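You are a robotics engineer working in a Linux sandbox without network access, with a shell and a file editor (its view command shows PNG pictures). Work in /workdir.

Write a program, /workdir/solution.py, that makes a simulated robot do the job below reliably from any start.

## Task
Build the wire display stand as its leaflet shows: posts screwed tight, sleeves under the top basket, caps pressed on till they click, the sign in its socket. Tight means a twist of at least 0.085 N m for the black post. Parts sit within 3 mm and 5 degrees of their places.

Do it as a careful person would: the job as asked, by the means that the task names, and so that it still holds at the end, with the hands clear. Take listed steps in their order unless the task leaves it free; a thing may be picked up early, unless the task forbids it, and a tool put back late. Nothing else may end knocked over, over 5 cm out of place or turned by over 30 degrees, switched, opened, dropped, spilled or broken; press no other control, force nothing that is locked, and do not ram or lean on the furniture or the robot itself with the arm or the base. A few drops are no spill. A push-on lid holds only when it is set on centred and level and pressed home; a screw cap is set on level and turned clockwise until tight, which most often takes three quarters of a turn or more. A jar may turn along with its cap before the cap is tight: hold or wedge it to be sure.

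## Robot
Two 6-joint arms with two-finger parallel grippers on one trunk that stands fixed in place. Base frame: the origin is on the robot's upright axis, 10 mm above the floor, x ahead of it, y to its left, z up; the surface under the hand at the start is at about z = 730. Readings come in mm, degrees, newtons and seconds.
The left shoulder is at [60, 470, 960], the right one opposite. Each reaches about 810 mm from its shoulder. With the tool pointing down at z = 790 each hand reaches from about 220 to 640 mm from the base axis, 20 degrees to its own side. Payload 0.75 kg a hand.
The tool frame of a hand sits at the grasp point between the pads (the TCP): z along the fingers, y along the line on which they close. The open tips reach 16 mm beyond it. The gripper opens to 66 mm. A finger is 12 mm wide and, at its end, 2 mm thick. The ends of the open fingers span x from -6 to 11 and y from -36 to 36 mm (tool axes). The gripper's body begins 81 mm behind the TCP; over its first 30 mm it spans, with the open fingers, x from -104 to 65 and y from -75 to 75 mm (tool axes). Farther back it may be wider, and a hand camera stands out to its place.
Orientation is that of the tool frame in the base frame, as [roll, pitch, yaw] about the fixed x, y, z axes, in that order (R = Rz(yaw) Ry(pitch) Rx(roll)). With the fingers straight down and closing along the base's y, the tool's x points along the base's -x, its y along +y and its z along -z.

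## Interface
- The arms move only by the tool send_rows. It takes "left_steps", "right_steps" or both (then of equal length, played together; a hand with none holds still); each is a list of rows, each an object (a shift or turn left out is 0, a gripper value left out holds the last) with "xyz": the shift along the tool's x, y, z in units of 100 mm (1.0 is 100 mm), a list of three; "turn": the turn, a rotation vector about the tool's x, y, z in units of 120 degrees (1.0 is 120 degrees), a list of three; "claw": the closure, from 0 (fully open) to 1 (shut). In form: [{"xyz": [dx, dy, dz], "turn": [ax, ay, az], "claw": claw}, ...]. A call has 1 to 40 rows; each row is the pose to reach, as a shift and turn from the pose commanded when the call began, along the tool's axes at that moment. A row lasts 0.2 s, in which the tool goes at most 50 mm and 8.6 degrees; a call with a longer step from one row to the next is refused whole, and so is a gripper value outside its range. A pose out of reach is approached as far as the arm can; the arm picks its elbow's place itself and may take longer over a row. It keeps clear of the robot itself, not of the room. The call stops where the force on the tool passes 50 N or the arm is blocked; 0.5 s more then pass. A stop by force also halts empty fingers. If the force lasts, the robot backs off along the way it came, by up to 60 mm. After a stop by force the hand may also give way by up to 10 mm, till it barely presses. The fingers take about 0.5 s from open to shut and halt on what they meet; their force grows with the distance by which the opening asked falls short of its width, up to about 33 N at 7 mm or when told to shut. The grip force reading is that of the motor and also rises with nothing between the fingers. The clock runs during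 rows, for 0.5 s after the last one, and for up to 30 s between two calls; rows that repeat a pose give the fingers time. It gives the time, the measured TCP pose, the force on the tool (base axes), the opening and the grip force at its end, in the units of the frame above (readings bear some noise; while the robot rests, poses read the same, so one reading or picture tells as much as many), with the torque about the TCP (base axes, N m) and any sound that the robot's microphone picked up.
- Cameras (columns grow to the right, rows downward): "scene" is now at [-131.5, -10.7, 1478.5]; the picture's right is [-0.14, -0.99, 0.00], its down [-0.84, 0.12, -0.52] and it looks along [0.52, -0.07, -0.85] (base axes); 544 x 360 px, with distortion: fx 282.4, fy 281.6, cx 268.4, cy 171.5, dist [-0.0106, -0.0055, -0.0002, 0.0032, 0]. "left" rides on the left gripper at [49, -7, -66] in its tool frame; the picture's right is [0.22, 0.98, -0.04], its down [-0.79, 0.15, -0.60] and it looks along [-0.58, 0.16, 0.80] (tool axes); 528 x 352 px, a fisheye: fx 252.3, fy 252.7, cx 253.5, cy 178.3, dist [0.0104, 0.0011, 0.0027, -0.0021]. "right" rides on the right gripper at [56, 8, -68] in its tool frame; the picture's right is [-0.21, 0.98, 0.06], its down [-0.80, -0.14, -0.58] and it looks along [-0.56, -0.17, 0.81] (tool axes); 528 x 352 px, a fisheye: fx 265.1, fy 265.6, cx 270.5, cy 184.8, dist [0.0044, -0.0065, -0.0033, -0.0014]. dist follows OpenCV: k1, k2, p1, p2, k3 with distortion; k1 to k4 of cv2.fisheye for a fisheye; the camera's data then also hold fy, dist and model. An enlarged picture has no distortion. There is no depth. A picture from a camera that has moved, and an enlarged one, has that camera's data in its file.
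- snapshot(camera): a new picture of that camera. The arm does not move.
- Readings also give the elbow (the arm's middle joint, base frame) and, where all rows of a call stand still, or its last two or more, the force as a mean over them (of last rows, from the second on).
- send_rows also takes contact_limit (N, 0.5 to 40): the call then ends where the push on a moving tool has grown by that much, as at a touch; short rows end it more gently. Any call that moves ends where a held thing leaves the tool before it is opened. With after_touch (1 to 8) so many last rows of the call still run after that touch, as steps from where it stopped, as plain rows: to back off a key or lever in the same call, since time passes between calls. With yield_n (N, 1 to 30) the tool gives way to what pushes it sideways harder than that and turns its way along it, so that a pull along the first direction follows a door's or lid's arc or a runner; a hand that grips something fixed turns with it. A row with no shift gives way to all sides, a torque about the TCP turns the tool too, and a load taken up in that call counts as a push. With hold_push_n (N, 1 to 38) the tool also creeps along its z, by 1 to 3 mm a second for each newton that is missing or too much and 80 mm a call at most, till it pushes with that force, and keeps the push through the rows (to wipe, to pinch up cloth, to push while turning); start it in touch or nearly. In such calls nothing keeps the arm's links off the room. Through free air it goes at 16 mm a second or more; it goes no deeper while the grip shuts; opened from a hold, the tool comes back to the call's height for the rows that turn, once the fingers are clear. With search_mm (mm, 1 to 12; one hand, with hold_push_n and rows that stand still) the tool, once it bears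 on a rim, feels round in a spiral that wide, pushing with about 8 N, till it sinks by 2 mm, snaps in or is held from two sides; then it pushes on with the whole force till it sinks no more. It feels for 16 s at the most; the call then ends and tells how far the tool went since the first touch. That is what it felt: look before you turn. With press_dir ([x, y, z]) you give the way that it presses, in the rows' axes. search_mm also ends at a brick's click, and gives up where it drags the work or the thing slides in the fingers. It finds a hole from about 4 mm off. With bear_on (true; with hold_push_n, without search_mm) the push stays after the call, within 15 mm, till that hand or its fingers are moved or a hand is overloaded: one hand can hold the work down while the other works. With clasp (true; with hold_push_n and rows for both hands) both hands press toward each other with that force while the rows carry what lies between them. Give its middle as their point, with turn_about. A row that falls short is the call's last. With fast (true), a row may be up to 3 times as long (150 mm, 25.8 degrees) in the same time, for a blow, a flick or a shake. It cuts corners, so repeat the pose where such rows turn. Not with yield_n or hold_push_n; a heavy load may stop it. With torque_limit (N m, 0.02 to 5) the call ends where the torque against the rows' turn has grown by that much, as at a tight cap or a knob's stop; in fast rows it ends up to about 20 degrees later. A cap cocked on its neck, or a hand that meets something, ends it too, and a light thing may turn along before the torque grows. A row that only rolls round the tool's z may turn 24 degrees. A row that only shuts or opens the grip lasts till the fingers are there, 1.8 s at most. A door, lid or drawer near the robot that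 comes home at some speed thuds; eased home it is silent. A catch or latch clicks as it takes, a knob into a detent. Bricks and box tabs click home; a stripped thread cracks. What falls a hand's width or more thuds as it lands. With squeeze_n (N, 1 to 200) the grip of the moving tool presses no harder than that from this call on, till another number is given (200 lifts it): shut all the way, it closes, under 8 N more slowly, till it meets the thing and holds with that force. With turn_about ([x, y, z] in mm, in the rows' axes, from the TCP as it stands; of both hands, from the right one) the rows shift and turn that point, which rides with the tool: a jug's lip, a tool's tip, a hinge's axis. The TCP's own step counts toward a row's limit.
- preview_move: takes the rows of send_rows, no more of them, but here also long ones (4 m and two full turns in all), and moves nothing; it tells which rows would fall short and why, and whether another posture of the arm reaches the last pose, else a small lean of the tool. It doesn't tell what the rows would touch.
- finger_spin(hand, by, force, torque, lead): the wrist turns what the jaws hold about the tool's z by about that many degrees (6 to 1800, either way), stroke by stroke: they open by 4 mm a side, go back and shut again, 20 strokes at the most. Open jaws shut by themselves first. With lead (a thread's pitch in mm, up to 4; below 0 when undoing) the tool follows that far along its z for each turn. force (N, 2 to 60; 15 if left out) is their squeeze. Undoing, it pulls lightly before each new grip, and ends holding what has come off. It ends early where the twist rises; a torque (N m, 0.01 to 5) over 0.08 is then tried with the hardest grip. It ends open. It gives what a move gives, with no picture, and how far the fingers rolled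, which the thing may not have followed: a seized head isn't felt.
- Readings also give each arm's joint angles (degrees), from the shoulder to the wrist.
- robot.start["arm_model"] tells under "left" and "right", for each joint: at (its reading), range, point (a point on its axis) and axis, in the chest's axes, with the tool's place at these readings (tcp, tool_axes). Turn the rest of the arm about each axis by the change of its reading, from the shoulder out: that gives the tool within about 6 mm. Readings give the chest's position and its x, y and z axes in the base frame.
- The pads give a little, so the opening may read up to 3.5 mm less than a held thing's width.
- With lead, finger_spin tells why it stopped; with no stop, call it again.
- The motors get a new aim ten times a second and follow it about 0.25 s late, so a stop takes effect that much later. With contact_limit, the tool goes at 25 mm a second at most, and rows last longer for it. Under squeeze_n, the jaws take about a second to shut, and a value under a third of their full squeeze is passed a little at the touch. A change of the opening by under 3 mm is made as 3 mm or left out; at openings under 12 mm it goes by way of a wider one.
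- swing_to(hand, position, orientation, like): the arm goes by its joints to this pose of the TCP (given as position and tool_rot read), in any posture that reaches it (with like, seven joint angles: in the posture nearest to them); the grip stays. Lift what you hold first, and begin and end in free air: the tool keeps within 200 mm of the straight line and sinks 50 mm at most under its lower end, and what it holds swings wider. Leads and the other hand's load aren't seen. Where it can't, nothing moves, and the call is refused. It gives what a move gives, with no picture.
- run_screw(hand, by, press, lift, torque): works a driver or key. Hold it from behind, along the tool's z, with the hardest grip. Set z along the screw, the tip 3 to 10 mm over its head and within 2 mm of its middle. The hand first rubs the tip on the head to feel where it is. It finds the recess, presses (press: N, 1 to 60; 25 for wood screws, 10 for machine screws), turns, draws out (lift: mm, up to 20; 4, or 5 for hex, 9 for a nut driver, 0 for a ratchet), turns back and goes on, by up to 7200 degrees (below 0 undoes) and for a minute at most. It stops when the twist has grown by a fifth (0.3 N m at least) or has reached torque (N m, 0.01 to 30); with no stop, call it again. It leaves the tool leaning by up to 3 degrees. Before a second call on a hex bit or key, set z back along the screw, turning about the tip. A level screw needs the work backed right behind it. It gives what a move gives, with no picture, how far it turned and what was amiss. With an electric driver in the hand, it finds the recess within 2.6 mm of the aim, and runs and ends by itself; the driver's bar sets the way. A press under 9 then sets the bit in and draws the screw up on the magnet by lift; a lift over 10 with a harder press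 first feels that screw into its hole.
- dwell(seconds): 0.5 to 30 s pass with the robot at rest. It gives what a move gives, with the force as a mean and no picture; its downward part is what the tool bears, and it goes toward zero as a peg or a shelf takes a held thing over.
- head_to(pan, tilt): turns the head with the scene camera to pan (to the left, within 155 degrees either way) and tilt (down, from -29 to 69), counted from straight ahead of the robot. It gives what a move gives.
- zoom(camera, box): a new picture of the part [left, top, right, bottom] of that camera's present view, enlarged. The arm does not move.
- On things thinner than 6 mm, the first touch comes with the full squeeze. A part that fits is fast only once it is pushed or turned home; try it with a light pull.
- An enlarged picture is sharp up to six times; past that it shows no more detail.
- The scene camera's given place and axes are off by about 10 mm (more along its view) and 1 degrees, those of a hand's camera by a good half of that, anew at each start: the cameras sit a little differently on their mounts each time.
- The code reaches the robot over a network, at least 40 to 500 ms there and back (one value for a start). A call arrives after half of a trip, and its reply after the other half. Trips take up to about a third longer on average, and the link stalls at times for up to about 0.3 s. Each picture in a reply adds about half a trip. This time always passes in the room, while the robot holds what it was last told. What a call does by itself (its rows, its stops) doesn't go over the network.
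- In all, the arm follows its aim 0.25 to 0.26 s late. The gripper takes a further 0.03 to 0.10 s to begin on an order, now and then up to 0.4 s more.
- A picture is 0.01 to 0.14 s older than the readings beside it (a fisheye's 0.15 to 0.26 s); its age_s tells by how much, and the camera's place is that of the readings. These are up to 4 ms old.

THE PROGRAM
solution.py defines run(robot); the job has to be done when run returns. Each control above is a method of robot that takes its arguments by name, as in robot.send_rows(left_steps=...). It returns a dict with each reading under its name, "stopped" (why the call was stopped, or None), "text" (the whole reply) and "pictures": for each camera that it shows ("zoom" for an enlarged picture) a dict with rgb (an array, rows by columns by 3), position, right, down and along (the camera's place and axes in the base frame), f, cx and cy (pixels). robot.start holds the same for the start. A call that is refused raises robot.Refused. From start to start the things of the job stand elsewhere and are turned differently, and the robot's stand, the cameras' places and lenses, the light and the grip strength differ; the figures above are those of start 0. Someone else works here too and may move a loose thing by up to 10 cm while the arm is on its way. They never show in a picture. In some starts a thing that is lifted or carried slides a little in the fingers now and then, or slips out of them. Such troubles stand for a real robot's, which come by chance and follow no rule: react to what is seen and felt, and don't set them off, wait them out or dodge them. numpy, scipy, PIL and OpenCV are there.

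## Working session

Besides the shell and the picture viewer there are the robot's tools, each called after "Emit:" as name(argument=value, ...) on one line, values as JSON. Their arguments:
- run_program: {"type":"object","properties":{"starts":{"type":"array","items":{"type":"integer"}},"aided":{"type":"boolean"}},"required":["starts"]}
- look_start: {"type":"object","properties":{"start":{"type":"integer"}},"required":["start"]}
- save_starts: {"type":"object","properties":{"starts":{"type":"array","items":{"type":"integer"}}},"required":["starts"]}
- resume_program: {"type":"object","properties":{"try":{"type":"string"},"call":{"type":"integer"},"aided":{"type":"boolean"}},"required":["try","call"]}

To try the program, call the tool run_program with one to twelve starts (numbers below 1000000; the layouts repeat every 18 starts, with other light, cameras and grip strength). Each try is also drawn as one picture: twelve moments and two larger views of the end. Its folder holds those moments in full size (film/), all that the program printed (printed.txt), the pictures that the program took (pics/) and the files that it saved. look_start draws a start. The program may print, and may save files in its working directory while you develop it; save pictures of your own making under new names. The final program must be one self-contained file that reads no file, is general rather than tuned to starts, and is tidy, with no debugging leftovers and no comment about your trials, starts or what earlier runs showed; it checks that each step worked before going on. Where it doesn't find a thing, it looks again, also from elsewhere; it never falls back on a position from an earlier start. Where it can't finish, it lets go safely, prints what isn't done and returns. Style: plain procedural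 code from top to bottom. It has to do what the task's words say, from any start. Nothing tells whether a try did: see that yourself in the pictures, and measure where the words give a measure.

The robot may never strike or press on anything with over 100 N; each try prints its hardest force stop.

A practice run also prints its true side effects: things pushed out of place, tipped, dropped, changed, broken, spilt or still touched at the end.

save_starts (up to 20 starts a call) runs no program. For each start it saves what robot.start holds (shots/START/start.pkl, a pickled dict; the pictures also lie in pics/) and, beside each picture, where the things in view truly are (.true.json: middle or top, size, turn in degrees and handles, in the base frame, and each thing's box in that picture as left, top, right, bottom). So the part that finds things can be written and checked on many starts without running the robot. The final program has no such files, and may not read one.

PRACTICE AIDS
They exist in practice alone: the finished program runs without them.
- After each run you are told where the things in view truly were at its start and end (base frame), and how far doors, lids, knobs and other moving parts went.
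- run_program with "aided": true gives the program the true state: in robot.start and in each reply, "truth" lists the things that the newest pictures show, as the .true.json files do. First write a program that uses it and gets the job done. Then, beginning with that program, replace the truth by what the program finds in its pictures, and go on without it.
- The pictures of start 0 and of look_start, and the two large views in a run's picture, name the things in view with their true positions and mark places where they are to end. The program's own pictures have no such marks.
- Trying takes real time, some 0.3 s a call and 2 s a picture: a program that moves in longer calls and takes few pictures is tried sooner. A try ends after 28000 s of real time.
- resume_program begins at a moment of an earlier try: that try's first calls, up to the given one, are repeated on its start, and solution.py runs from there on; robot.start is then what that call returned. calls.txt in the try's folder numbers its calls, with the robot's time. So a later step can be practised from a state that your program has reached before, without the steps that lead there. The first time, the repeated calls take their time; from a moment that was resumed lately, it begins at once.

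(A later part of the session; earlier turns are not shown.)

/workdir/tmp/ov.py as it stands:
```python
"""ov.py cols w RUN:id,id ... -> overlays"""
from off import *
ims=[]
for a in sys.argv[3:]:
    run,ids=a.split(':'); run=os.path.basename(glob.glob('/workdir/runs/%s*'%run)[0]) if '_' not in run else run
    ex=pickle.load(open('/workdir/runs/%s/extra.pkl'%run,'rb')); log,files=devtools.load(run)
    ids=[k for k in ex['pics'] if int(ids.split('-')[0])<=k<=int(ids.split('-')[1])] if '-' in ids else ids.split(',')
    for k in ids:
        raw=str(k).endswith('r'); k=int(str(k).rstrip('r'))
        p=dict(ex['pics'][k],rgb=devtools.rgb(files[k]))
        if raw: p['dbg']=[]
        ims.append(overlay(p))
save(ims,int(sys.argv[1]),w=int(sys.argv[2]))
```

Emit:
run_program(starts=[170,180,181,182,183,187,188,190,193,194,196,205], aided=true)

```text
start 170: the program ran to its end; ended at 1884 s after 1495 calls; force stops 0; side effects: none; picture: runs/055_start170/film.png
truly, at the start (base frame, mm): stand base middle [624.0, -133.0, 774.0], turned -98.0 degrees; top basket middle [451.0, -102.0, 753.0], turned -94.0 degrees; price sign middle [555.0, -322.0, 782.0], turned -98.0 degrees; tapered sleeve middle [342.0, -285.0, 754.0], turned 75.0 degrees; tapered sleeve middle [489.0, -424.0, 754.0], turned 49.0 degrees; tapered sleeve middle [653.0, -294.0, 754.0], turned 147.0 degrees; tapered sleeve middle [643.0, -354.0, 754.0], turned 114.0 degrees; black post middle [444.0, 99.0, 817.0], turned -13.0 degrees; post cap middle [562.0, -371.0, 753.0], turned -111.0 degrees; black post middle [495.0, 86.0, 817.0], turned -84.0 degrees; post cap middle [344.0, -398.0, 749.0], turned -33.0 degrees; black post middle [546.0, 74.0, 817.0], turned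 -103.0 degrees; post cap middle [348.0, -140.0, 749.0], turned -101.0 degrees; black post middle [597.0, 62.0, 817.0], turned 24.0 degrees; post cap middle [559.0, -432.0, 749.0], turned -43.0 degrees; cork parts board middle [479.0, -311.0, 750.0], turned -98.0 degrees
truly, at the end (base frame, mm): stand base middle [415.0, -15.0, 774.0], turned -93.0 degrees; top basket middle [415.0, -15.0, 905.0], turned -93.0 degrees; price sign middle [478.0, -18.0, 936.0], turned 87.0 degrees; tapered sleeve middle [353.0, -118.0, 903.0], turned 42.0 degrees; tapered sleeve middle [467.0, -123.0, 903.0], turned -164.0 degrees; black post middle [363.0, 92.0, 869.0], turned -68.0 degrees; post cap middle [363.0, 92.0, 939.0], turned 170.0 degrees; black post middle [477.0, 87.0, 869.0], turned -137.0 degrees; post cap middle [468.0, -123.0, 939.0], turned -46.0 degrees; black post middle [353.0, -118.0, 869.0], turned 167.0 degrees; post cap middle [477.0, 87.0, 939.0], turned -84.0 degrees; black post middle [468.0, -123.0, 869.0], turned -124.0 degrees; red tray middle [447.0, 385.0, 748.0], turned -81.0 degrees; cork parts board middle [479.0, -311.0, 750.0], turned -98.0 degrees; price block middle [502.0, 469.0, 763.0], turned -78.0 degrees; desk lamp middle [536.0, -580.0, 1130.0], turned -141.0 degrees
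Setback: the basket is not where it was.
DONE []
real 1933 s, cpu 150 s

start 180: the program ran to its end; ended at 2276 s after 1776 calls; force stops 0; side effects: none; picture: runs/055_start180/film.png
truly, at the start (base frame, mm): stand base middle [617.0, 105.0, 762.0], turned -95.0 degrees; top basket middle [435.0, 87.0, 742.0], turned -96.0 degrees; price sign middle [579.0, -163.0, 771.0], turned -92.0 degrees; tapered sleeve middle [393.0, -238.0, 743.0], turned 59.0 degrees; tapered sleeve middle [489.0, -248.0, 743.0], turned 120.0 degrees; tapered sleeve middle [657.0, -83.0, 743.0], turned -72.0 degrees; black post middle [475.0, 332.0, 806.0], turned 163.0 degrees; post cap middle [369.0, -109.0, 738.0], turned 70.0 degrees; black post middle [525.0, 315.0, 806.0], turned -45.0 degrees; post cap middle [382.0, -177.0, 738.0], turned 98.0 degrees; black post middle [575.0, 298.0, 806.0], turned -35.0 degrees; post cap middle [317.0, 27.0, 738.0], turned 90.0 degrees; black post middle [625.0, 280.0, 806.0], turned -4.0 degrees; post cap middle [490.0, -79.0, 738.0], turned 46.0 degrees; cork parts board middle [500.0, -160.0, 739.0], turned -92.0 degrees; post holder middle [550.0, 306.0, 746.0], turned -109.0 degrees
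truly, at the end (base frame, mm): stand base middle [410.0, 28.0, 762.0], turned -95.0 degrees; top basket middle [409.0, 27.0, 895.0], turned -95.0 degrees; price sign middle [474.0, 21.0, 925.0], turned -94.0 degrees; tapered sleeve middle [343.0, -73.0, 893.0], turned 87.0 degrees; tapered sleeve middle [458.0, -83.0, 893.0], turned -19.0 degrees; black post middle [343.0, -73.0, 858.0], turned -175.0 degrees; post cap middle [477.0, 128.0, 929.0], turned 78.0 degrees; black post middle [477.0, 128.0, 858.0], turned -1.0 degrees; post cap middle [343.0, -73.0, 929.0], turned 146.0 degrees; black post middle [362.0, 138.0, 858.0], turned 18.0 degrees; post cap middle [458.0, -82.0, 929.0], turned 77.0 degrees; black post middle [458.0, -82.0, 858.0], turned 165.0 degrees; post cap middle [362.0, 138.0, 929.0], turned 46.0 degrees; desk lamp middle [553.0, -450.0, 1118.0], turned -54.0 degrees; red tray middle [394.0, 521.0, 737.0], turned -120.0 degrees; post holder middle [550.0, 306.0, 746.0], turned -109.0 degrees
truly, parts that move: desk lamp switch slides from 0 (shut) to 2 (open) mm: -0 at the start, -0 to -0 on the way, -0 at the end
Setback: the cap is not where it was.
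Setback: no hand can bring the sign to the stand.
Setback: no hand can bring the sign to the stand.
Setback: no hand can bring the sign to the stand.
Setback: no hand can bring the sign to the stand.
DONE []
real 2303 s, cpu 212 s

start 181: the program ran to its end; ended at 2470 s after 1523 calls; force stops 0; side effects: none; picture: runs/055_start181/film.png
truly, at the start (base frame, mm): stand base middle [626.0, 73.0, 767.0], turned -102.0 degrees; top basket middle [462.0, 99.0, 746.0], turned -101.0 degrees; price sign middle [552.0, -181.0, 776.0], turned -109.0 degrees; tapered sleeve middle [440.0, -232.0, 747.0], turned 57.0 degrees; tapered sleeve middle [702.0, -142.0, 747.0], turned -108.0 degrees; tapered sleeve middle [358.0, -43.0, 747.0], turned -133.0 degrees; black post middle [454.0, 291.0, 811.0], turned -5.0 degrees; post cap middle [513.0, -205.0, 746.0], turned -127.0 degrees; black post middle [505.0, 308.0, 811.0], turned 137.0 degrees; post cap middle [517.0, -164.0, 746.0], turned -52.0 degrees; black post middle [555.0, 325.0, 811.0], turned -111.0 degrees; post cap middle [347.0, -237.0, 743.0], turned 103.0 degrees; black post middle [606.0, 342.0, 811.0], turned 62.0 degrees; post cap middle [361.0, -202.0, 743.0], turned 51.0 degrees; post holder middle [530.0, 316.0, 750.0], turned -71.0 degrees; cork parts board middle [477.0, -154.0, 744.0], turned -109.0 degrees
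truly, at the end (base frame, mm): stand base middle [421.0, 52.0, 767.0], turned -105.0 degrees; top basket middle [421.0, 52.0, 901.0], turned -106.0 degrees; price sign middle [484.0, 34.0, 932.0], turned 74.0 degrees; tapered sleeve middle [506.0, 139.0, 899.0], turned -118.0 degrees; black post middle [337.0, -36.0, 864.0], turned -78.0 degrees; post cap middle [337.0, -36.0, 935.0], turned -49.0 degrees; black post middle [506.0, 139.0, 864.0], turned 100.0 degrees; post cap middle [449.0, -67.0, 935.0], turned 27.0 degrees; black post middle [393.0, 170.0, 864.0], turned -145.0 degrees; post cap middle [506.0, 139.0, 935.0], turned 132.0 degrees; black post middle [449.0, -67.0, 864.0], turned -21.0 degrees; post cap middle [393.0, 170.0, 935.0], turned -69.0 degrees; post holder middle [530.0, 316.0, 750.0], turned -71.0 degrees; red tray middle [422.0, 506.0, 740.0], turned -77.0 degrees; desk lamp middle [591.0, -442.0, 1123.0], turned -106.0 degrees; cork parts board middle [479.0, -155.0, 744.0], turned -109.0 degrees
truly, parts that move: ink pad lid turns from 0 (shut) to 175 (open) degrees: -0 at the start, -0 to -0 on the way, -0 at the end
DONE []
real 2411 s, cpu 156 s

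start 182: the program ran to its end; ended at 2141 s after 1557 calls; force stops 0; side effects: none; picture: runs/055_start182/film.png
truly, at the start (base frame, mm): stand base middle [644.0, 149.0, 769.0], turned -80.0 degrees; top basket middle [458.0, 157.0, 748.0], turned -90.0 degrees; price sign middle [548.0, -42.0, 777.0], turned -78.0 degrees; tapered sleeve middle [324.0, 61.0, 749.0], turned 34.0 degrees; tapered sleeve middle [314.0, -127.0, 749.0], turned -161.0 degrees; tapered sleeve middle [422.0, -174.0, 749.0], turned -42.0 degrees; tapered sleeve middle [530.0, -142.0, 749.0], turned 17.0 degrees; black post middle [511.0, 418.0, 814.0], turned 32.0 degrees; post cap middle [341.0, -87.0, 744.0], turned 177.0 degrees; black post middle [562.0, 401.0, 814.0], turned -151.0 degrees; black post middle [614.0, 384.0, 814.0], turned -13.0 degrees; post cap middle [356.0, -166.0, 744.0], turned -5.0 degrees; black post middle [666.0, 368.0, 814.0], turned 30.0 degrees; post cap middle [665.0, -146.0, 744.0], turned -178.0 degrees; cork parts board middle [469.0, -59.0, 745.0], turned -78.0 degrees; desk lamp middle [535.0, -419.0, 1124.0], turned -123.0 degrees
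truly, at the end (base frame, mm): stand base middle [406.0, 202.0, 769.0], turned -96.0 degrees; top basket middle [406.0, 202.0, 905.0], turned -96.0 degrees; price sign middle [473.0, 194.0, 937.0], turned -96.0 degrees; tapered sleeve middle [476.0, 303.0, 903.0], turned 72.0 degrees; black post middle [335.0, 100.0, 867.0], turned -100.0 degrees; post cap middle [359.0, 317.0, 940.0], turned -78.0 degrees; black post middle [477.0, 303.0, 867.0], turned 116.0 degrees; post cap middle [477.0, 303.0, 940.0], turned -42.0 degrees; black post middle [359.0, 317.0, 867.0], turned -119.0 degrees; post cap middle [335.0, 100.0, 940.0], turned 127.0 degrees; black post middle [452.0, 87.0, 867.0], turned -82.0 degrees; post cap middle [452.0, 87.0, 940.0], turned -118.0 degrees; desk lamp middle [535.0, -419.0, 1124.0], turned -123.0 degrees; desk lamp switch middle [571.0, -498.0, 918.0], slid to -0.0 (shut 0.0, open 2.0); post holder middle [587.0, 393.0, 752.0], turned -108.0 degrees; cork parts board middle [468.0, -58.0, 745.0], turned -77.0 degrees
truly, parts that move: desk lamp switch slides from 0 (shut) to 2 (open) mm: -0 at the start, -0 to -0 on the way, -0 at the end
DONE []
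real 2096 s, cpu 178 s

start 183: the program ran to its end; ended at 2219 s after 1457 calls; force stops 0; side effects: none; picture: runs/055_start183/film.png
truly, at the start (base frame, mm): stand base middle [589.0, 101.0, 770.0], turned 78.0 degrees; top basket middle [398.0, 102.0, 749.0], turned -86.0 degrees; price sign middle [513.0, -143.0, 778.0], turned -97.0 degrees; tapered sleeve middle [617.0, -114.0, 750.0], turned -45.0 degrees; tapered sleeve middle [306.0, -103.0, 750.0], turned -62.0 degrees; tapered sleeve middle [392.0, -217.0, 750.0], turned -174.0 degrees; tapered sleeve middle [590.0, -203.0, 750.0], turned 126.0 degrees; black post middle [405.0, 336.0, 813.0], turned -8.0 degrees; post cap middle [443.0, -166.0, 749.0], turned 122.0 degrees; black post middle [453.0, 356.0, 813.0], turned 26.0 degrees; post cap middle [546.0, -64.0, 745.0], turned 93.0 degrees; black post middle [502.0, 376.0, 813.0], turned -40.0 degrees; post cap middle [417.0, -131.0, 749.0], turned 4.0 degrees; black post middle [550.0, 396.0, 813.0], turned -144.0 degrees; post cap middle [318.0, -195.0, 745.0], turned -94.0 degrees; cork parts board middle [436.0, -134.0, 746.0], turned -97.0 degrees
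truly, at the end (base frame, mm): stand base middle [370.0, 52.0, 770.0], turned 85.0 degrees; top basket middle [371.0, 51.0, 900.0], turned -95.0 degrees; price sign middle [435.0, 46.0, 930.0], turned -95.0 degrees; tapered sleeve middle [418.0, -57.0, 898.0], turned -42.0 degrees; black post middle [418.0, -57.0, 864.0], turned 166.0 degrees; post cap middle [418.0, -57.0, 933.0], turned -161.0 degrees; black post middle [305.0, -48.0, 864.0], turned 171.0 degrees; black post middle [436.0, 151.0, 864.0], turned 125.0 degrees; post cap middle [436.0, 151.0, 933.0], turned 40.0 degrees; black post middle [322.0, 160.0, 864.0], turned 26.0 degrees; post cap middle [322.0, 160.0, 933.0], turned 131.0 degrees; desk lamp middle [484.0, -443.0, 1126.0], turned -148.0 degrees; post holder middle [477.0, 366.0, 753.0], turned -67.0 degrees; red tray middle [419.0, 521.0, 743.0], turned -50.0 degrees; cork parts board middle [435.0, -134.0, 746.0], turned -97.0 degrees; ink pad lid middle [469.0, -722.0, 912.0], turned to -0.0 degrees (shut 0.0, open 175.0)
truly, parts that move: ink pad lid turns from 0 (shut) to 175 (open) degrees: -0 at the start, -0 to -0 on the way, -0 at the end
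DONE []
real 2246 s, cpu 180 s

start 187: the program ran to its end; ended at 2249 s after 1638 calls; force stops 0; side effects: none; picture: runs/055_start187/film.png
truly, at the start (base frame, mm): stand base middle [601.0, 92.0, 778.0], turned -78.0 degrees; top basket middle [435.0, 39.0, 757.0], turned -86.0 degrees; price sign middle [539.0, -153.0, 785.0], turned -83.0 degrees; tapered sleeve middle [504.0, -241.0, 758.0], turned 87.0 degrees; tapered sleeve middle [653.0, -181.0, 758.0], turned -116.0 degrees; tapered sleeve middle [496.0, -191.0, 762.0], turned 28.0 degrees; black post middle [382.0, 280.0, 820.0], turned -169.0 degrees; post cap middle [416.0, -146.0, 757.0], turned 98.0 degrees; black post middle [433.0, 291.0, 820.0], turned -35.0 degrees; post cap middle [607.0, -90.0, 754.0], turned 64.0 degrees; black post middle [484.0, 301.0, 820.0], turned 51.0 degrees; post cap middle [336.0, -159.0, 754.0], turned -94.0 degrees; black post middle [534.0, 312.0, 820.0], turned -102.0 degrees; post cap middle [433.0, -230.0, 754.0], turned 136.0 degrees; cork parts board middle [475.0, -152.0, 754.0], turned -85.0 degrees; post holder middle [458.0, 296.0, 761.0], turned -78.0 degrees
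truly, at the end (base frame, mm): stand base middle [417.0, 45.0, 778.0], turned -104.0 degrees; top basket middle [416.0, 45.0, 907.0], turned -104.0 degrees; price sign middle [478.0, 30.0, 937.0], turned -103.0 degrees; tapered sleeve middle [447.0, -69.0, 905.0], turned -102.0 degrees; tapered sleeve middle [496.0, 132.0, 905.0], turned 94.0 degrees; black post middle [337.0, -42.0, 871.0], turned 29.0 degrees; black post middle [496.0, 133.0, 871.0], turned 178.0 degrees; post cap middle [447.0, -69.0, 940.0], turned 101.0 degrees; black post middle [386.0, 160.0, 871.0], turned -105.0 degrees; post cap middle [496.0, 133.0, 940.0], turned -79.0 degrees; black post middle [447.0, -69.0, 871.0], turned 94.0 degrees; post holder middle [458.0, 296.0, 761.0], turned -78.0 degrees; red tray middle [367.0, 482.0, 752.0], turned -88.0 degrees; desk lamp middle [574.0, -458.0, 1134.0], turned -50.0 degrees; cork parts board middle [475.0, -152.0, 754.0], turned -85.0 degrees; desk lamp switch middle [659.0, -448.0, 928.0], slid to -0.0 (shut 0.0, open 2.0)
truly, parts that move: desk lamp switch slides from 0 (shut) to 2 (open) mm: -0 at the start, -0 to -0 on the way, -0 at the end
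Setback: the base is stuck.
Setback: the sleeve is not where it was.
DONE []
real 2214 s, cpu 209 s

start 188: the program ran to its end; ended at 2678 s after 1648 calls; force stops 0; side effects: none; picture: runs/055_start188/film.png
truly, at the start (base frame, mm): stand base middle [624.0, -133.0, 774.0], turned -98.0 degrees; top basket middle [451.0, -103.0, 753.0], turned -94.0 degrees; price sign middle [555.0, -322.0, 782.0], turned -98.0 degrees; tapered sleeve middle [342.0, -285.0, 754.0], turned 75.0 degrees; tapered sleeve middle [489.0, -424.0, 754.0], turned 49.0 degrees; tapered sleeve middle [653.0, -294.0, 754.0], turned 147.0 degrees; tapered sleeve middle [643.0, -354.0, 754.0], turned 114.0 degrees; black post middle [444.0, 98.0, 817.0], turned -13.0 degrees; post cap middle [562.0, -371.0, 753.0], turned -111.0 degrees; black post middle [495.0, 86.0, 817.0], turned -84.0 degrees; post cap middle [344.0, -398.0, 749.0], turned -33.0 degrees; black post middle [546.0, 74.0, 817.0], turned -103.0 degrees; post cap middle [348.0, -140.0, 749.0], turned -101.0 degrees; black post middle [597.0, 62.0, 817.0], turned 24.0 degrees; post cap middle [559.0, -432.0, 749.0], turned -43.0 degrees; post holder middle [521.0, 80.0, 757.0], turned -103.0 degrees
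truly, at the end (base frame, mm): stand base middle [428.0, -23.0, 774.0], turned -85.0 degrees; top basket middle [429.0, -23.0, 905.0], turned -85.0 degrees; price sign middle [493.0, -17.0, 936.0], turned 95.0 degrees; tapered sleeve middle [381.0, -133.0, 903.0], turned 38.0 degrees; tapered sleeve middle [495.0, -123.0, 903.0], turned 171.0 degrees; black post middle [476.0, 86.0, 869.0], turned -85.0 degrees; post cap middle [362.0, 76.0, 939.0], turned 177.0 degrees; black post middle [495.0, -123.0, 869.0], turned -59.0 degrees; black post middle [362.0, 76.0, 869.0], turned -163.0 degrees; post cap middle [476.0, 86.0, 939.0], turned -84.0 degrees; black post middle [381.0, -133.0, 869.0], turned -69.0 degrees; post cap middle [495.0, -123.0, 939.0], turned 174.0 degrees; red tray middle [447.0, 385.0, 748.0], turned -81.0 degrees; cork parts board middle [480.0, -311.0, 750.0], turned -98.0 degrees; price block middle [502.0, 469.0, 763.0], turned -78.0 degrees; desk lamp middle [536.0, -580.0, 1130.0], turned -141.0 degrees
truly, parts that move: desk lamp switch slides from 0 (shut) to 2 (open) mm: -0 at the start, -0 to -0 on the way, -0 at the end
Setback: the base and the basket are not to be seen.
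Setback: the basket is not where it was.
DONE []
real 2534 s, cpu 189 s

start 190: the program ran to its end; ended at 2390 s after 1392 calls; force stops 0; side effects: none; picture: runs/055_start190/film.png
truly, at the start (base frame, mm): stand base middle [595.0, 23.0, 770.0], turned -90.0 degrees; top basket middle [415.0, 7.0, 750.0], turned -85.0 degrees; price sign middle [561.0, -214.0, 779.0], turned -81.0 degrees; tapered sleeve middle [649.0, -133.0, 751.0], turned 158.0 degrees; tapered sleeve middle [674.0, -209.0, 751.0], turned -18.0 degrees; tapered sleeve middle [545.0, -306.0, 751.0], turned 118.0 degrees; tapered sleeve middle [482.0, -254.0, 754.0], turned 50.0 degrees; black post middle [462.0, 270.0, 815.0], turned 25.0 degrees; post cap middle [444.0, -229.0, 750.0], turned 56.0 degrees; black post middle [512.0, 250.0, 815.0], turned 102.0 degrees; post cap middle [347.0, -248.0, 746.0], turned 101.0 degrees; black post middle [561.0, 230.0, 815.0], turned -110.0 degrees; post cap middle [483.0, -144.0, 746.0], turned 95.0 degrees; black post middle [611.0, 210.0, 815.0], turned 105.0 degrees; post cap middle [658.0, -256.0, 746.0], turned -144.0 degrees; cork parts board middle [497.0, -224.0, 747.0], turned -69.0 degrees
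truly, at the end (base frame, mm): stand base middle [411.0, 36.0, 770.0], turned -99.0 degrees; top basket middle [412.0, 37.0, 904.0], turned -99.0 degrees; price sign middle [477.0, 27.0, 935.0], turned -99.0 degrees; tapered sleeve middle [452.0, -78.0, 902.0], turned 95.0 degrees; black post middle [337.0, -60.0, 867.0], turned -178.0 degrees; black post middle [371.0, 151.0, 867.0], turned -66.0 degrees; black post middle [486.0, 132.0, 867.0], turned 82.0 degrees; post cap middle [337.0, -60.0, 938.0], turned 95.0 degrees; black post middle [452.0, -79.0, 867.0], turned -85.0 degrees; post cap middle [452.0, -79.0, 938.0], turned -76.0 degrees; red tray middle [385.0, 424.0, 744.0], turned -83.0 degrees; price block middle [312.0, 513.0, 758.0], turned -114.0 degrees; cork parts board middle [498.0, -224.0, 747.0], turned -69.0 degrees; post holder middle [536.0, 240.0, 753.0], turned -112.0 degrees; folded orange t-shirt middle [568.0, 482.0, 767.0]; folded orange t-shirt middle [568.0, 490.0, 748.0]
DONE []
real 2235 s, cpu 153 s

start 193: the program ran to its end; ended at 1892 s after 1262 calls; force stops 0; side effects: rack post on the floor; rack post was dropped, not set down; picture: runs/055_start193/film.png
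truly, at the start (base frame, mm): stand base middle [614.0, 131.0, 767.0], turned -88.0 degrees; top basket middle [449.0, 120.0, 746.0], turned -89.0 degrees; price sign middle [547.0, -102.0, 775.0], turned -94.0 degrees; tapered sleeve middle [658.0, -117.0, 747.0], turned 61.0 degrees; tapered sleeve middle [375.0, -113.0, 751.0], turned -173.0 degrees; tapered sleeve middle [319.0, -113.0, 747.0], turned 162.0 degrees; tapered sleeve middle [331.0, -196.0, 747.0], turned 105.0 degrees; black post middle [439.0, 400.0, 811.0], turned -174.0 degrees; post cap middle [502.0, -200.0, 742.0], turned 46.0 degrees; black post middle [484.0, 371.0, 811.0], turned 84.0 degrees; post cap middle [381.0, -170.0, 742.0], turned 165.0 degrees; black post middle [528.0, 342.0, 811.0], turned -141.0 degrees; post cap middle [440.0, -58.0, 746.0], turned 138.0 degrees; black post middle [573.0, 313.0, 811.0], turned 51.0 degrees; post cap middle [444.0, -124.0, 746.0], turned 173.0 degrees; cork parts board middle [468.0, -97.0, 743.0], turned -94.0 degrees
truly, at the end (base frame, mm): stand base middle [412.0, 192.0, 767.0], turned -95.0 degrees; top basket middle [392.0, 195.0, 787.0], turned -6.0 degrees; price sign middle [547.0, -102.0, 775.0], turned -94.0 degrees; tapered sleeve middle [658.0, -117.0, 747.0], turned 61.0 degrees; tapered sleeve middle [375.0, -113.0, 751.0], turned -173.0 degrees; tapered sleeve middle [319.0, -113.0, 747.0], turned 162.0 degrees; black post middle [88.0, 272.0, 4.0], turned 33.0 degrees; black post middle [482.0, 372.0, 811.0], turned 84.0 degrees; black post middle [461.0, 81.0, 863.0], turned -57.0 degrees; post cap middle [440.0, -58.0, 746.0], turned 138.0 degrees; black post middle [370.0, 75.0, 777.0], turned 28.0 degrees; post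 cap middle [444.0, -124.0, 746.0], turned 173.0 degrees; desk lamp middle [508.0, -428.0, 1122.0], turned -136.0 degrees; post holder middle [504.0, 358.0, 750.0], turned -123.0 degrees; ink pad lid middle [434.0, -651.0, 908.0], turned to -0.0 degrees (shut 0.0, open 175.0); red tray middle [448.0, 552.0, 741.0], turned -90.0 degrees
truly, parts that move: ink pad lid turns from 0 (shut) to 175 (open) degrees: -0 at the start, -0 to -0 on the way, -0 at the end; desk lamp switch slides from 0 (shut) to 2 (open) mm: -0 at the start, -0 to -0 on the way, -0 at the end
Setback: the base is not where it was slid to.
Setback: the post or the stand is not to be seen where it should be.
Setback: the post is not between the fingers.
Setback: no hand can move the post as it has to.
Setback: no hand can move the post as it has to.
Setback: the post is nowhere to be seen.
Setback: no hand can move the post as it has to.
undone: fit post 2 []
real 1822 s, cpu 351 s

start 194: the program ran to its end; ended at 2482 s after 1606 calls; force stops 0; side effects: none; picture: runs/055_start194/film.png
truly, at the start (base frame, mm): stand base middle [620.0, 67.0, 776.0], turned -92.0 degrees; top basket middle [452.0, 80.0, 755.0], turned -96.0 degrees; price sign middle [584.0, -141.0, 785.0], turned -83.0 degrees; tapered sleeve middle [345.0, -96.0, 756.0], turned -46.0 degrees; tapered sleeve middle [613.0, -213.0, 756.0], turned 18.0 degrees; tapered sleeve middle [536.0, -252.0, 756.0], turned 31.0 degrees; black post middle [484.0, 317.0, 821.0], turned 78.0 degrees; post cap middle [355.0, -244.0, 751.0], turned -41.0 degrees; black post middle [537.0, 306.0, 821.0], turned 78.0 degrees; post cap middle [409.0, -175.0, 755.0], turned -123.0 degrees; black post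 middle [590.0, 294.0, 821.0], turned 78.0 degrees; post cap middle [622.0, -258.0, 751.0], turned 45.0 degrees; black post middle [644.0, 283.0, 821.0], turned 78.0 degrees; hold tag middle [322.0, -793.0, 904.0], turned -92.0 degrees; ink pad lid middle [499.0, -719.0, 917.0], turned to -0.0 degrees (shut 0.0, open 175.0); ink pad middle [499.0, -719.0, 909.0], turned 130.0 degrees
truly, at the end (base frame, mm): stand base middle [421.0, 34.0, 776.0], turned -99.0 degrees; top basket middle [421.0, 34.0, 913.0], turned -99.0 degrees; price sign middle [487.0, 23.0, 944.0], turned -95.0 degrees; tapered sleeve middle [463.0, -83.0, 911.0], turned -11.0 degrees; black post middle [345.0, -64.0, 875.0], turned -161.0 degrees; black post middle [497.0, 132.0, 875.0], turned -158.0 degrees; post cap middle [463.0, -83.0, 947.0], turned -88.0 degrees; black post middle [379.0, 151.0, 875.0], turned -141.0 degrees; black post middle [463.0, -83.0, 875.0], turned -156.0 degrees; desk lamp middle [524.0, -414.0, 1131.0], turned -108.0 degrees; desk lamp switch middle [578.0, -480.0, 925.0], slid to -0.0 (shut 0.0, open 2.0); post holder middle [564.0, 300.0, 759.0], turned -102.0 degrees; red tray middle [461.0, 561.0, 749.0], turned -117.0 degrees; cork parts board middle [506.0, -152.0, 752.0], turned -81.0 degrees
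truly, parts that move: ink pad lid turns from 0 (shut) to 175 (open) degrees: -0 at the start, -0 to -0 on the way, -0 at the end; desk lamp switch slides from 0 (shut) to 2 (open) mm: -0 at the start, -0 to -0 on the way, -0 at the end
Setback: the cap is not where it was.
DONE []
real 2468 s, cpu 181 s

start 196: the program ran to its end; ended at 2045 s after 1442 calls; force stops 0; side effects: none; picture: runs/055_start196/film.png
truly, at the start (base frame, mm): stand base middle [618.0, -111.0, 774.0], turned -110.0 degrees; top basket middle [450.0, -95.0, 754.0], turned -103.0 degrees; price sign middle [529.0, -288.0, 781.0], turned -90.0 degrees; tapered sleeve middle [337.0, -140.0, 755.0], turned 176.0 degrees; tapered sleeve middle [643.0, -355.0, 755.0], turned -76.0 degrees; tapered sleeve middle [547.0, -247.0, 758.0], turned -98.0 degrees; tapered sleeve middle [319.0, -291.0, 755.0], turned 35.0 degrees; black post middle [453.0, 198.0, 816.0], turned -25.0 degrees; post cap middle [464.0, -379.0, 750.0], turned -56.0 degrees; black post middle [503.0, 194.0, 816.0], turned -84.0 degrees; post cap middle [615.0, -264.0, 750.0], turned -34.0 degrees; black post middle [554.0, 190.0, 816.0], turned 34.0 degrees; post cap middle [602.0, -319.0, 750.0], turned -121.0 degrees; black post middle [605.0, 186.0, 816.0], turned 1.0 degrees; post cap middle [402.0, -362.0, 750.0], turned 137.0 degrees; cork parts board middle [454.0, -288.0, 751.0], turned -90.0 degrees
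truly, at the end (base frame, mm): stand base middle [404.0, -4.0, 774.0], turned -100.0 degrees; top basket middle [404.0, -5.0, 901.0], turned -100.0 degrees; price sign middle [465.0, -17.0, 931.0], turned -101.0 degrees; tapered sleeve middle [477.0, 86.0, 899.0], turned -45.0 degrees; tapered sleeve middle [440.0, -115.0, 899.0], turned -78.0 degrees; black post middle [331.0, -95.0, 866.0], turned 151.0 degrees; post cap middle [477.0, 87.0, 934.0], turned 69.0 degrees; black post middle [477.0, 87.0, 866.0], turned 91.0 degrees; black post middle [367.0, 106.0, 866.0], turned -136.0 degrees; post cap middle [441.0, -114.0, 934.0], turned -38.0 degrees; black post middle [441.0, -114.0, 866.0], turned 120.0 degrees; post cap middle [367.0, 106.0, 934.0], turned -61.0 degrees; red tray middle [375.0, 398.0, 748.0], turned -69.0 degrees; cork parts board middle [455.0, -288.0, 751.0], turned -90.0 degrees; desk lamp middle [495.0, -540.0, 1130.0], turned -137.0 degrees; price block middle [363.0, 546.0, 763.0], turned -72.0 degrees
DONE []
real 2162 s, cpu 167 s

start 205: the program ran to its end; ended at 1928 s after 1524 calls; force stops 0; side effects: none; picture: runs/055_start205/film.png
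truly, at the start (base frame, mm): stand base middle [601.0, 92.0, 778.0], turned -78.0 degrees; top basket middle [435.0, 39.0, 757.0], turned -86.0 degrees; price sign middle [539.0, -153.0, 785.0], turned -83.0 degrees; tapered sleeve middle [504.0, -241.0, 758.0], turned 87.0 degrees; tapered sleeve middle [653.0, -181.0, 758.0], turned -116.0 degrees; tapered sleeve middle [496.0, -191.0, 762.0], turned 28.0 degrees; black post middle [382.0, 280.0, 820.0], turned -169.0 degrees; post cap middle [416.0, -146.0, 757.0], turned 98.0 degrees; black post middle [433.0, 291.0, 820.0], turned -35.0 degrees; post cap middle [607.0, -90.0, 754.0], turned 64.0 degrees; black post middle [484.0, 301.0, 820.0], turned 51.0 degrees; post cap middle [336.0, -159.0, 754.0], turned -94.0 degrees; black post middle [534.0, 312.0, 820.0], turned -102.0 degrees; post cap middle [433.0, -230.0, 754.0], turned 136.0 degrees; post holder middle [458.0, 296.0, 761.0], turned -78.0 degrees; cork parts board middle [475.0, -152.0, 754.0], turned -85.0 degrees
truly, at the end (base frame, mm): stand base middle [405.0, 40.0, 778.0], turned -102.0 degrees; top basket middle [406.0, 40.0, 907.0], turned -102.0 degrees; price sign middle [467.0, 27.0, 937.0], turned -102.0 degrees; tapered sleeve middle [439.0, -73.0, 905.0], turned -104.0 degrees; tapered sleeve middle [481.0, 130.0, 905.0], turned -101.0 degrees; black post middle [328.0, -50.0, 871.0], turned 30.0 degrees; black post middle [481.0, 129.0, 871.0], turned 180.0 degrees; post cap middle [438.0, -73.0, 940.0], turned 108.0 degrees; black post middle [371.0, 153.0, 871.0], turned -94.0 degrees; post cap middle [481.0, 129.0, 940.0], turned -83.0 degrees; black post middle [438.0, -73.0, 871.0], turned 88.0 degrees; post holder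 middle [458.0, 296.0, 761.0], turned -78.0 degrees; red tray middle [367.0, 482.0, 752.0], turned -88.0 degrees; desk lamp middle [574.0, -458.0, 1134.0], turned -50.0 degrees; cork parts board middle [475.0, -152.0, 754.0], turned -85.0 degrees; desk lamp switch middle [659.0, -448.0, 928.0], slid to -0.0 (shut 0.0, open 2.0)
truly, parts that move: desk lamp switch slides from 0 (shut) to 2 (open) mm: -0 at the start, -0 to -0 on the way, -0 at the end
DONE []
real 2028 s, cpu 157 s
```

```bash
cd /workdir; sed -n '/MARK post0/,$p' runs/055_start193/notes.txt | head -90 | cut -c1-190
```

```text
438 MARK post0
438 fetch post 3 left 0.17 8.00
445   fit 445 post 0.60 244 [ 0.06 -0.49  0.01] [2.14 1.82 0.51]
448   fit 448 post 0.63 258 [-0.02 -0.03  0.08] [-0.38 -0.37 -0.36]
449 close in post [ 0.15 -0.68  0.22]
450 grip left post 14.40 [-0.29 -0.   -0.18]
451 MARK has-post3
453   fit 453 post 0.56 129 [ 0.02 -1.48  0.04] [ 2.03 -0.25 -6.11]
461   fit 460 post 0.53 91 [ 0.25 -3.09  0.1 ] [ 3.89  0.43 -1.41]
461   fit 460 base 0.88 352 [ 0.22 -0.17 -0.04] [ 0.33 -0.87 -0.13]
461   fit 461 post 0.45 12 [-2.09 -9.05  0.06] [24.94 -5.62 -9.53]
461   fit 461 base 0.70 509 [ 0.28  0.2  -0.12] [-0.42 -1.09  2.76]
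465   fit 464 post 0.49 97 [ 0.18 -0.04  0.01] [ 0.38  0.33 -1.08]
465   fit 464 base 0.89 344 [ 0.04 -0.07  0.05] [-0.57  0.35 -1.04]
465   fit 465 post 0.55 21 [-0.86  0.51  0.16] [-2.23 -3.51 -0.1 ]
465   fit 465 base 0.70 507 [ 0.06  0.24 -0.02] [-0.74 -0.16  2.16]
471 probe post 0 [-0.11  0.59  2.76] [3.52 4.18 2.47] [-3.7  5.2  8. ]
475   fit 474 post 0.52 100 [0.64 1.71 0.  ] [-3.43  1.35 -2.91]
475   fit 474 base 0.90 347 [ 0.1  -0.07  0.06] [-0.    0.02 -0.22]
475   fit 475 post 0.83 33 [ 0.19  4.57 -0.05] [-12.1    0.41  -0.63]
475   fit 475 base 0.71 510 [0.28 0.34 0.01] [-0.2  -0.55  2.75]
481 probe post 1 [ 0.62 -0.43  3.44] [3.83 4.32 3.1 ] [-3.9  4.9 10.4]
485   fit 484 post 0.52 100 [ 0.71  1.98 -0.04] [-3.74  1.59 -2.42]
485   fit 484 base 0.88 365 [ 0.15 -0.07  0.04] [ 0.71 -0.27  0.59]
485   fit 485 post 0.47 21 [-0.31  3.68  0.01] [-10.43  -1.15  -1.4 ]
485   fit 485 base 0.69 492 [0.34 0.34 0.02] [ 0.15 -0.93  3.26]
488 probe post 2 [-0.42 -0.65  2.15] [2.37 2.43 2.22] [-3.9  5.1  8.8]
492   fit 491 post 0.52 92 [ 0.47  0.78 -0.01] [-1.25  1.08 -1.44]
492   fit 491 base 0.86 356 [ 0.12 -0.04  0.03] [ 0.51 -0.26  1.02]
492   fit 492 post 0.68 25 [ 0.1   4.23 -0.05] [-11.41   0.18  -0.05]
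492   fit 492 base 0.68 492 [0.36 0.41 0.03] [-0.2  -1.22  3.46]
496 probe post 3 [0.76 1.1  2.98] [4.42 4.42 2.55] [-4.3  5.5  7.9]
500   fit 499 post 0.54 100 [ 0.74  1.55 -0.04] [-2.89  1.74 -1.97]
500   fit 499 base 0.85 371 [ 0.11 -0.06  0.03] [ 0.91 -0.99  0.89]
500   fit 500 post 0.62 26 [ 0.45  4.91 -0.08] [-13.2    1.23   0.04]
500   fit 500 base 0.68 479 [0.38 0.43 0.08] [-0.18 -1.71  3.67]
503 probe post 4 [-1.47 -0.48  3.59] [1.62 2.74 3.2 ] [-3.5  5.   9.3]
507   fit 506 post 0.53 102 [ 0.54  0.93 -0.04] [-1.09  1.2  -2.26]
507   fit 506 base 0.84 362 [ 0.11  0.01 -0.01] [-0.09 -0.62  1.23]
507   fit 507 post 0.72 27 [ 0.08  4.06 -0.03] [-11.23  -0.04  -0.38]
507   fit 507 base 0.65 444 [0.42 0.47 0.07] [-0.61 -1.52  4.07]
511 probe post 5 [ 1.13 -0.32  3.51] [4.52 3.17 3.25] [-1.8  3.   8.6]
515   fit 514 post 0.47 94 [ 0.45  1.29 -0.06] [-3.46  1.42 -0.06]
515   fit 514 base 0.88 404 [ 0.66 -0.12 -0.02] [ 1.19 -0.53  1.37]
515   fit 515 post 0.29 13 [-1.3   0.77  0.24] [-3.42 -5.49 -0.44]
515   fit 515 base 0.67 462 [ 0.63  0.49 -0.03] [-0.03 -1.43  4.07]
523 probe post 6 [0.49 1.34 2.85] [2.45 3.67 1.15] [-3.1  4.7  6.7]
527   fit 526 post 0.48 94 [0.38 1.44 0.1 ] [-3.62  0.81 -0.02]
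527   fit 526 base 0.86 374 [ 0.1  -0.1   0.03] [-0.09  0.23 -0.54]
527   fit 527 post 0.46 20 [-1.45  1.04  0.28] [-4.49 -6.08  0.09]
527   fit 527 base 0.71 523 [ 0.09  0.34 -0.01] [-1.11 -0.81  2.06]
531 probe post 7 [-0.7  -1.67  2.17] [-2.29 -1.85 -7.42] [-5.2  6.5 -2.6]
534   fit 533 post 0.59 133 [0.53 0.92 0.01] [-0.64  0.9  -1.14]
534   fit 533 base 0.88 396 [ 0.09 -0.03  0.04] [-0.46 -0.45 -0.72]
534   fit 534 post 0.66 38 [ 0.08  4.82 -0.12] [-12.32   0.35   1.03]
534   fit 534 base 0.68 495 [0.32 0.4  0.03] [-0.75 -1.08  2.08]
534 seen [-3.64 -4.59 -2.86] [1.7  1.08 0.57]
538   fit 537 post 0.57 122 [ 0.18 -0.13 -0.54] [ 2.61  0.45 -3.87]
538   fit 537 base 0.86 392 [ 0.17 -0.07  0.01] [ 0.98 -0.18  0.84]
538   fit 538 post 0.56 26 [-1.33  0.91  0.1 ] [-2.69 -4.17 -2.32]
538   fit 538 base 0.68 495 [0.37 0.42 0.06] [-0.05 -1.35  3.44]
544 probe post 8 [1.94 0.02 3.27] [4.73 2.91 1.44] [-3.8  5.1  8. ]
548   fit 547 post 0.53 105 [0.62 1.11 0.09] [-2.78  1.38 -0.  ]
548   fit 547 base 0.84 382 [ 0.12 -0.03  0.01] [ 0.42 -0.87  0.98]
548   fit 548 post 0.38 18 [-1.37  0.91  0.25] [-3.94 -5.79  0.21]
548   fit 548 base 0.66 472 [0.4  0.48 0.06] [-0.44 -1.66  3.7 ]
551 probe post 9 [-1.88  0.98  3.29] [1.3  5.03 0.55] [-3.4  4.8  6.3]
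555   fit 554 post 0.49 98 [ 0.28  1.44 -0.02] [-3.49  0.7  -0.14]
555   fit 554 base 0.86 376 [ 0.08 -0.05  0.03] [ 0.31 -0.82  0.  ]
555   fit 555 post 0.43 20 [-1.52  0.95  0.25] [-4.26 -6.47 -0.01]
555   fit 555 base 0.68 499 [0.38 0.41 0.07] [-0.73 -1.02  3.  ]
562 probe post 10 [ 0.06 -2.42  2.78] [-1.08 -2.45 -8.4 ] [-4.5  5.8 -0.9]
565   fit 564 post 0.54 123 [ 0.23  0.71 -0.09] [-0.33  0.42 -0.37]
565   fit 564 base 0.85 407 [ 0.14 -0.02  0.02] [ 0.13 -0.38  0.32]
565   fit 565 post 0.75 44 [ 0.58  6.69 -0.19] [-13.66   1.11   1.99]
565   fit 565 base 0.67 471 [0.53 0.47 0.07] [-0.65 -0.58  3.16]
565 seen [-2.81 -6.14 -2.53] [1.63 1.32 0.07]
569   fit 568 post 0.53 112 [ 0.36 -0.54  0.12] [ 3.51  0.76 -4.08]
569   fit 568 base 0.78 352 [ 0.13 -0.02  0.01] [ 0.47 -0.56  1.37]
569   fit 569 post 0.64 28 [-0.4   2.16  0.01] [-5.88 -1.38 -1.63]
569   fit 569 base 0.65 441 [0.46 0.44 0.11] [-0.38 -1.14  3.92]
572 probe post 11 [0.73 2.5  4.07] [4.69 7.25 3.47] [-3.1  4.  10.2]
576   fit 575 post 0.49 99 [ 0.77  2.01 -0.1 ] [-4.28  1.68 -0.88]
576   fit 575 base 0.89 381 [ 0.62 -0.1   0.04] [ 0.77 -0.41  1.16]
576   fit 576 post 0.64 25 [ 0.24  5.8  -0.1 ] [-15.59   0.46  -0.03]
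576   fit 576 base 0.68 479 [ 0.71  0.53 -0.06] [-0.32 -1.22  4.13]
579 probe post 12 [-2.34 -1.06  4.  ] [-2.43 -0.11 -4.36] [-4.4  6.6  1.5]
582   fit 581 post 0.56 121 [ 0.34  0.99 -0.18] [ 0.28  0.79 -3.77]
582   fit 581 base 0.83 381 [ 0.28 -0.01  0.03] [ 0.84 -0.96  1.32]
582   fit 582 post 0.58 36 [ 0.1   6.21 -0.16] [-11.64  -0.54  -5.11]
```

```bash
cd /workdir && sed -n '/^582 seen/,$p' runs/055_start193/notes.txt | grep -v '  fit' | head -40 | cut -c1-190; cd tmp; python ov.py 4 400 055_start193:448,453,460,461,474,475,533,534
```

```text
582 seen [-3.97 -1.6  -4.1 ] [1.2  0.61 0.02]
587 TROUBLE fit_part > insert > see <run_path>.Trouble: the post or the stand is not to be seen where it should be
597 shelf base 0.71 [ 0.07  0.2  -0.69 -0.05 -0.35 -0.19]
602 shelf basket 0.68 [ 0.87  1.6   0.86 -0.4   0.24 -1.03]
611 identify post [0.22] [343.78  91.88 794.49] 2.17
665 found sign [0.71, 0.23, 0.22, 0.15, 0.14, 0.3, 0.27, 0.27] [0.91 0.89 0.09 0.   0.   0.15 0.   0.   0.   0.   0.   0.   0.   0.  ]
665 found post [0.6, 0.56, 0.48, 0.29, 0.61, 0.24, 0.23, 0.22, 0.2] [0.69 0.74 0.42 0.67 0.51 0.39 0.45 0.3  0.18 0.32 0.41]
665 found sleeve [0.73, 0.7, 0.69, 0.64, 0.41, 0.38, 0.36, 0.31] [0.78 0.75 0.72 0.75 0.73 0.75 0.64 0.76 0.   0.22 0.   0.  ]
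665 found cap [0.95, 0.95, 0.94, 0.94, 0.38, 0.27, 0.27, 0.26] [0.89 0.81 0.67 0.67 0.89 0.81 0.66 0.67 0.36 0.37 0.4  0.43]
665 fixture moved (array([37.5, 79.5]), 70) [-10.5  -1.5   0.    0.    0.    0. ]
673 identify post [0.19 0.19] [669.   543.79 740.51] 88.10
673 found sign [0.71, 0.23, 0.22, 0.15, 0.14, 0.3, 0.27, 0.27] [0.91 0.89 0.09 0.   0.   0.15 0.   0.   0.   0.   0.   0.   0.   0.  ]
673 found post [0.6, 0.56, 0.48, 0.29, 0.61, 0.24, 0.23, 0.22, 0.2] [0.74 0.69 0.42 0.67 0.51 0.39 0.45 0.3  0.18 0.32 0.41]
673 found sleeve [0.73, 0.7, 0.69, 0.64, 0.41, 0.38, 0.36, 0.31] [0.78 0.75 0.72 0.75 0.73 0.75 0.64 0.76 0.   0.22 0.   0.  ]
673 found cap [0.95, 0.95, 0.94, 0.94, 0.38, 0.27, 0.27, 0.26] [0.89 0.81 0.67 0.67 0.89 0.81 0.66 0.67 0.39 0.37 0.4  0.4 ]
683 identify post [0.26] [362.87  84.59 739.74] 5.66
735 found sign [0.5, 0.21, 0.17, 0.13, 0.12, 0.31, 0.26, 0.25] [0.97 0.93 0.09 0.   0.   0.   0.   0.   0.   0.   0.   0.   0.   0.  ]
735 found post [0.6, 0.58, 0.5, 0.44, 0.23, 0.22, 0.22, 0.22] [0.74 0.69 0.3  0.68 0.72 0.45 0.54 0.56 0.25 0.32]
735 found sleeve [0.71, 0.69, 0.68, 0.61, 0.45, 0.26] [0.77 0.72 0.75 0.75 0.76 0.73 0.73 0.72 0.   0.  ]
735 found cap [0.96, 0.95, 0.94, 0.92, 0.39, 0.3, 0.3, 0.28] [0.88 0.96 0.51 0.65 0.87 0.96 0.72 0.63 0.34 0.4  0.41 0.38]
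742 identify post [0.49 0.43] [481.46 302.86 745.52] 91.57
742 fetch post 3 left 0.21 4.00
751 close in post [-0.56 -0.41  0.1 ]
752 grip left post 14.00 [ 0.43 -0.   -0.13]
753 MARK has-post3
771 probe post 0 [0.14 0.42 3.49] [-0.27  0.12 -8.23] [-3.9  5.  -2. ]
774 seen [-0.57 -0.3  -9.22] [ 0.87  0.7  -0.59]
775 heard: thud, thud
779 placed post [ 1.08 -1.01  1.09]
779 MARK on-post3
786 steady right [inf, inf] 48.37 114.38
792 TROUBLE fit_part > screw_in <run_path>.Trouble: the post is not between the fingers
800 shelf base 0.73 [ 0.77  0.39 -1.37 -0.26 -0.41 -0.08]
805 shelf basket 0.69 [-0.09 -0.61  0.05  0.13  0.33 -0.28]
813 identify post [0.29] [346.92  91.54 784.56] 3.92
869 found sign [0.77, 0.2, 0.2, 0.17, 0.13, 0.31, 0.28, 0.28, 0.12] [0.87 0.84 0.   0.   0.   0.16 0.   0.   0.   0.   0.   0.   0.   0.  ]
869 found post [0.56, 0.33, 0.48, 0.24, 0.23, 0.22, 0.2] [0.7  0.47 0.15 0.57 0.46 0.45 0.21 0.39 0.26]
869 found sleeve [0.82, 0.73, 0.67, 0.66, 0.56, 0.43, 0.31, 0.28] [0.72 0.74 0.81 0.76 0.71 0.68 0.72 0.65 0.   0.2  0.   0.  ]
869 found cap [0.97, 0.96, 0.95, 0.94, 0.35, 0.35, 0.29, 0.28] [0.92 0.94 0.66 0.78 0.93 0.94 0.74 0.73 0.11 0.31 0.26 0.43]
877 identify post [0.22 0.24] [667.18 535.64 739.33] 86.97
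```

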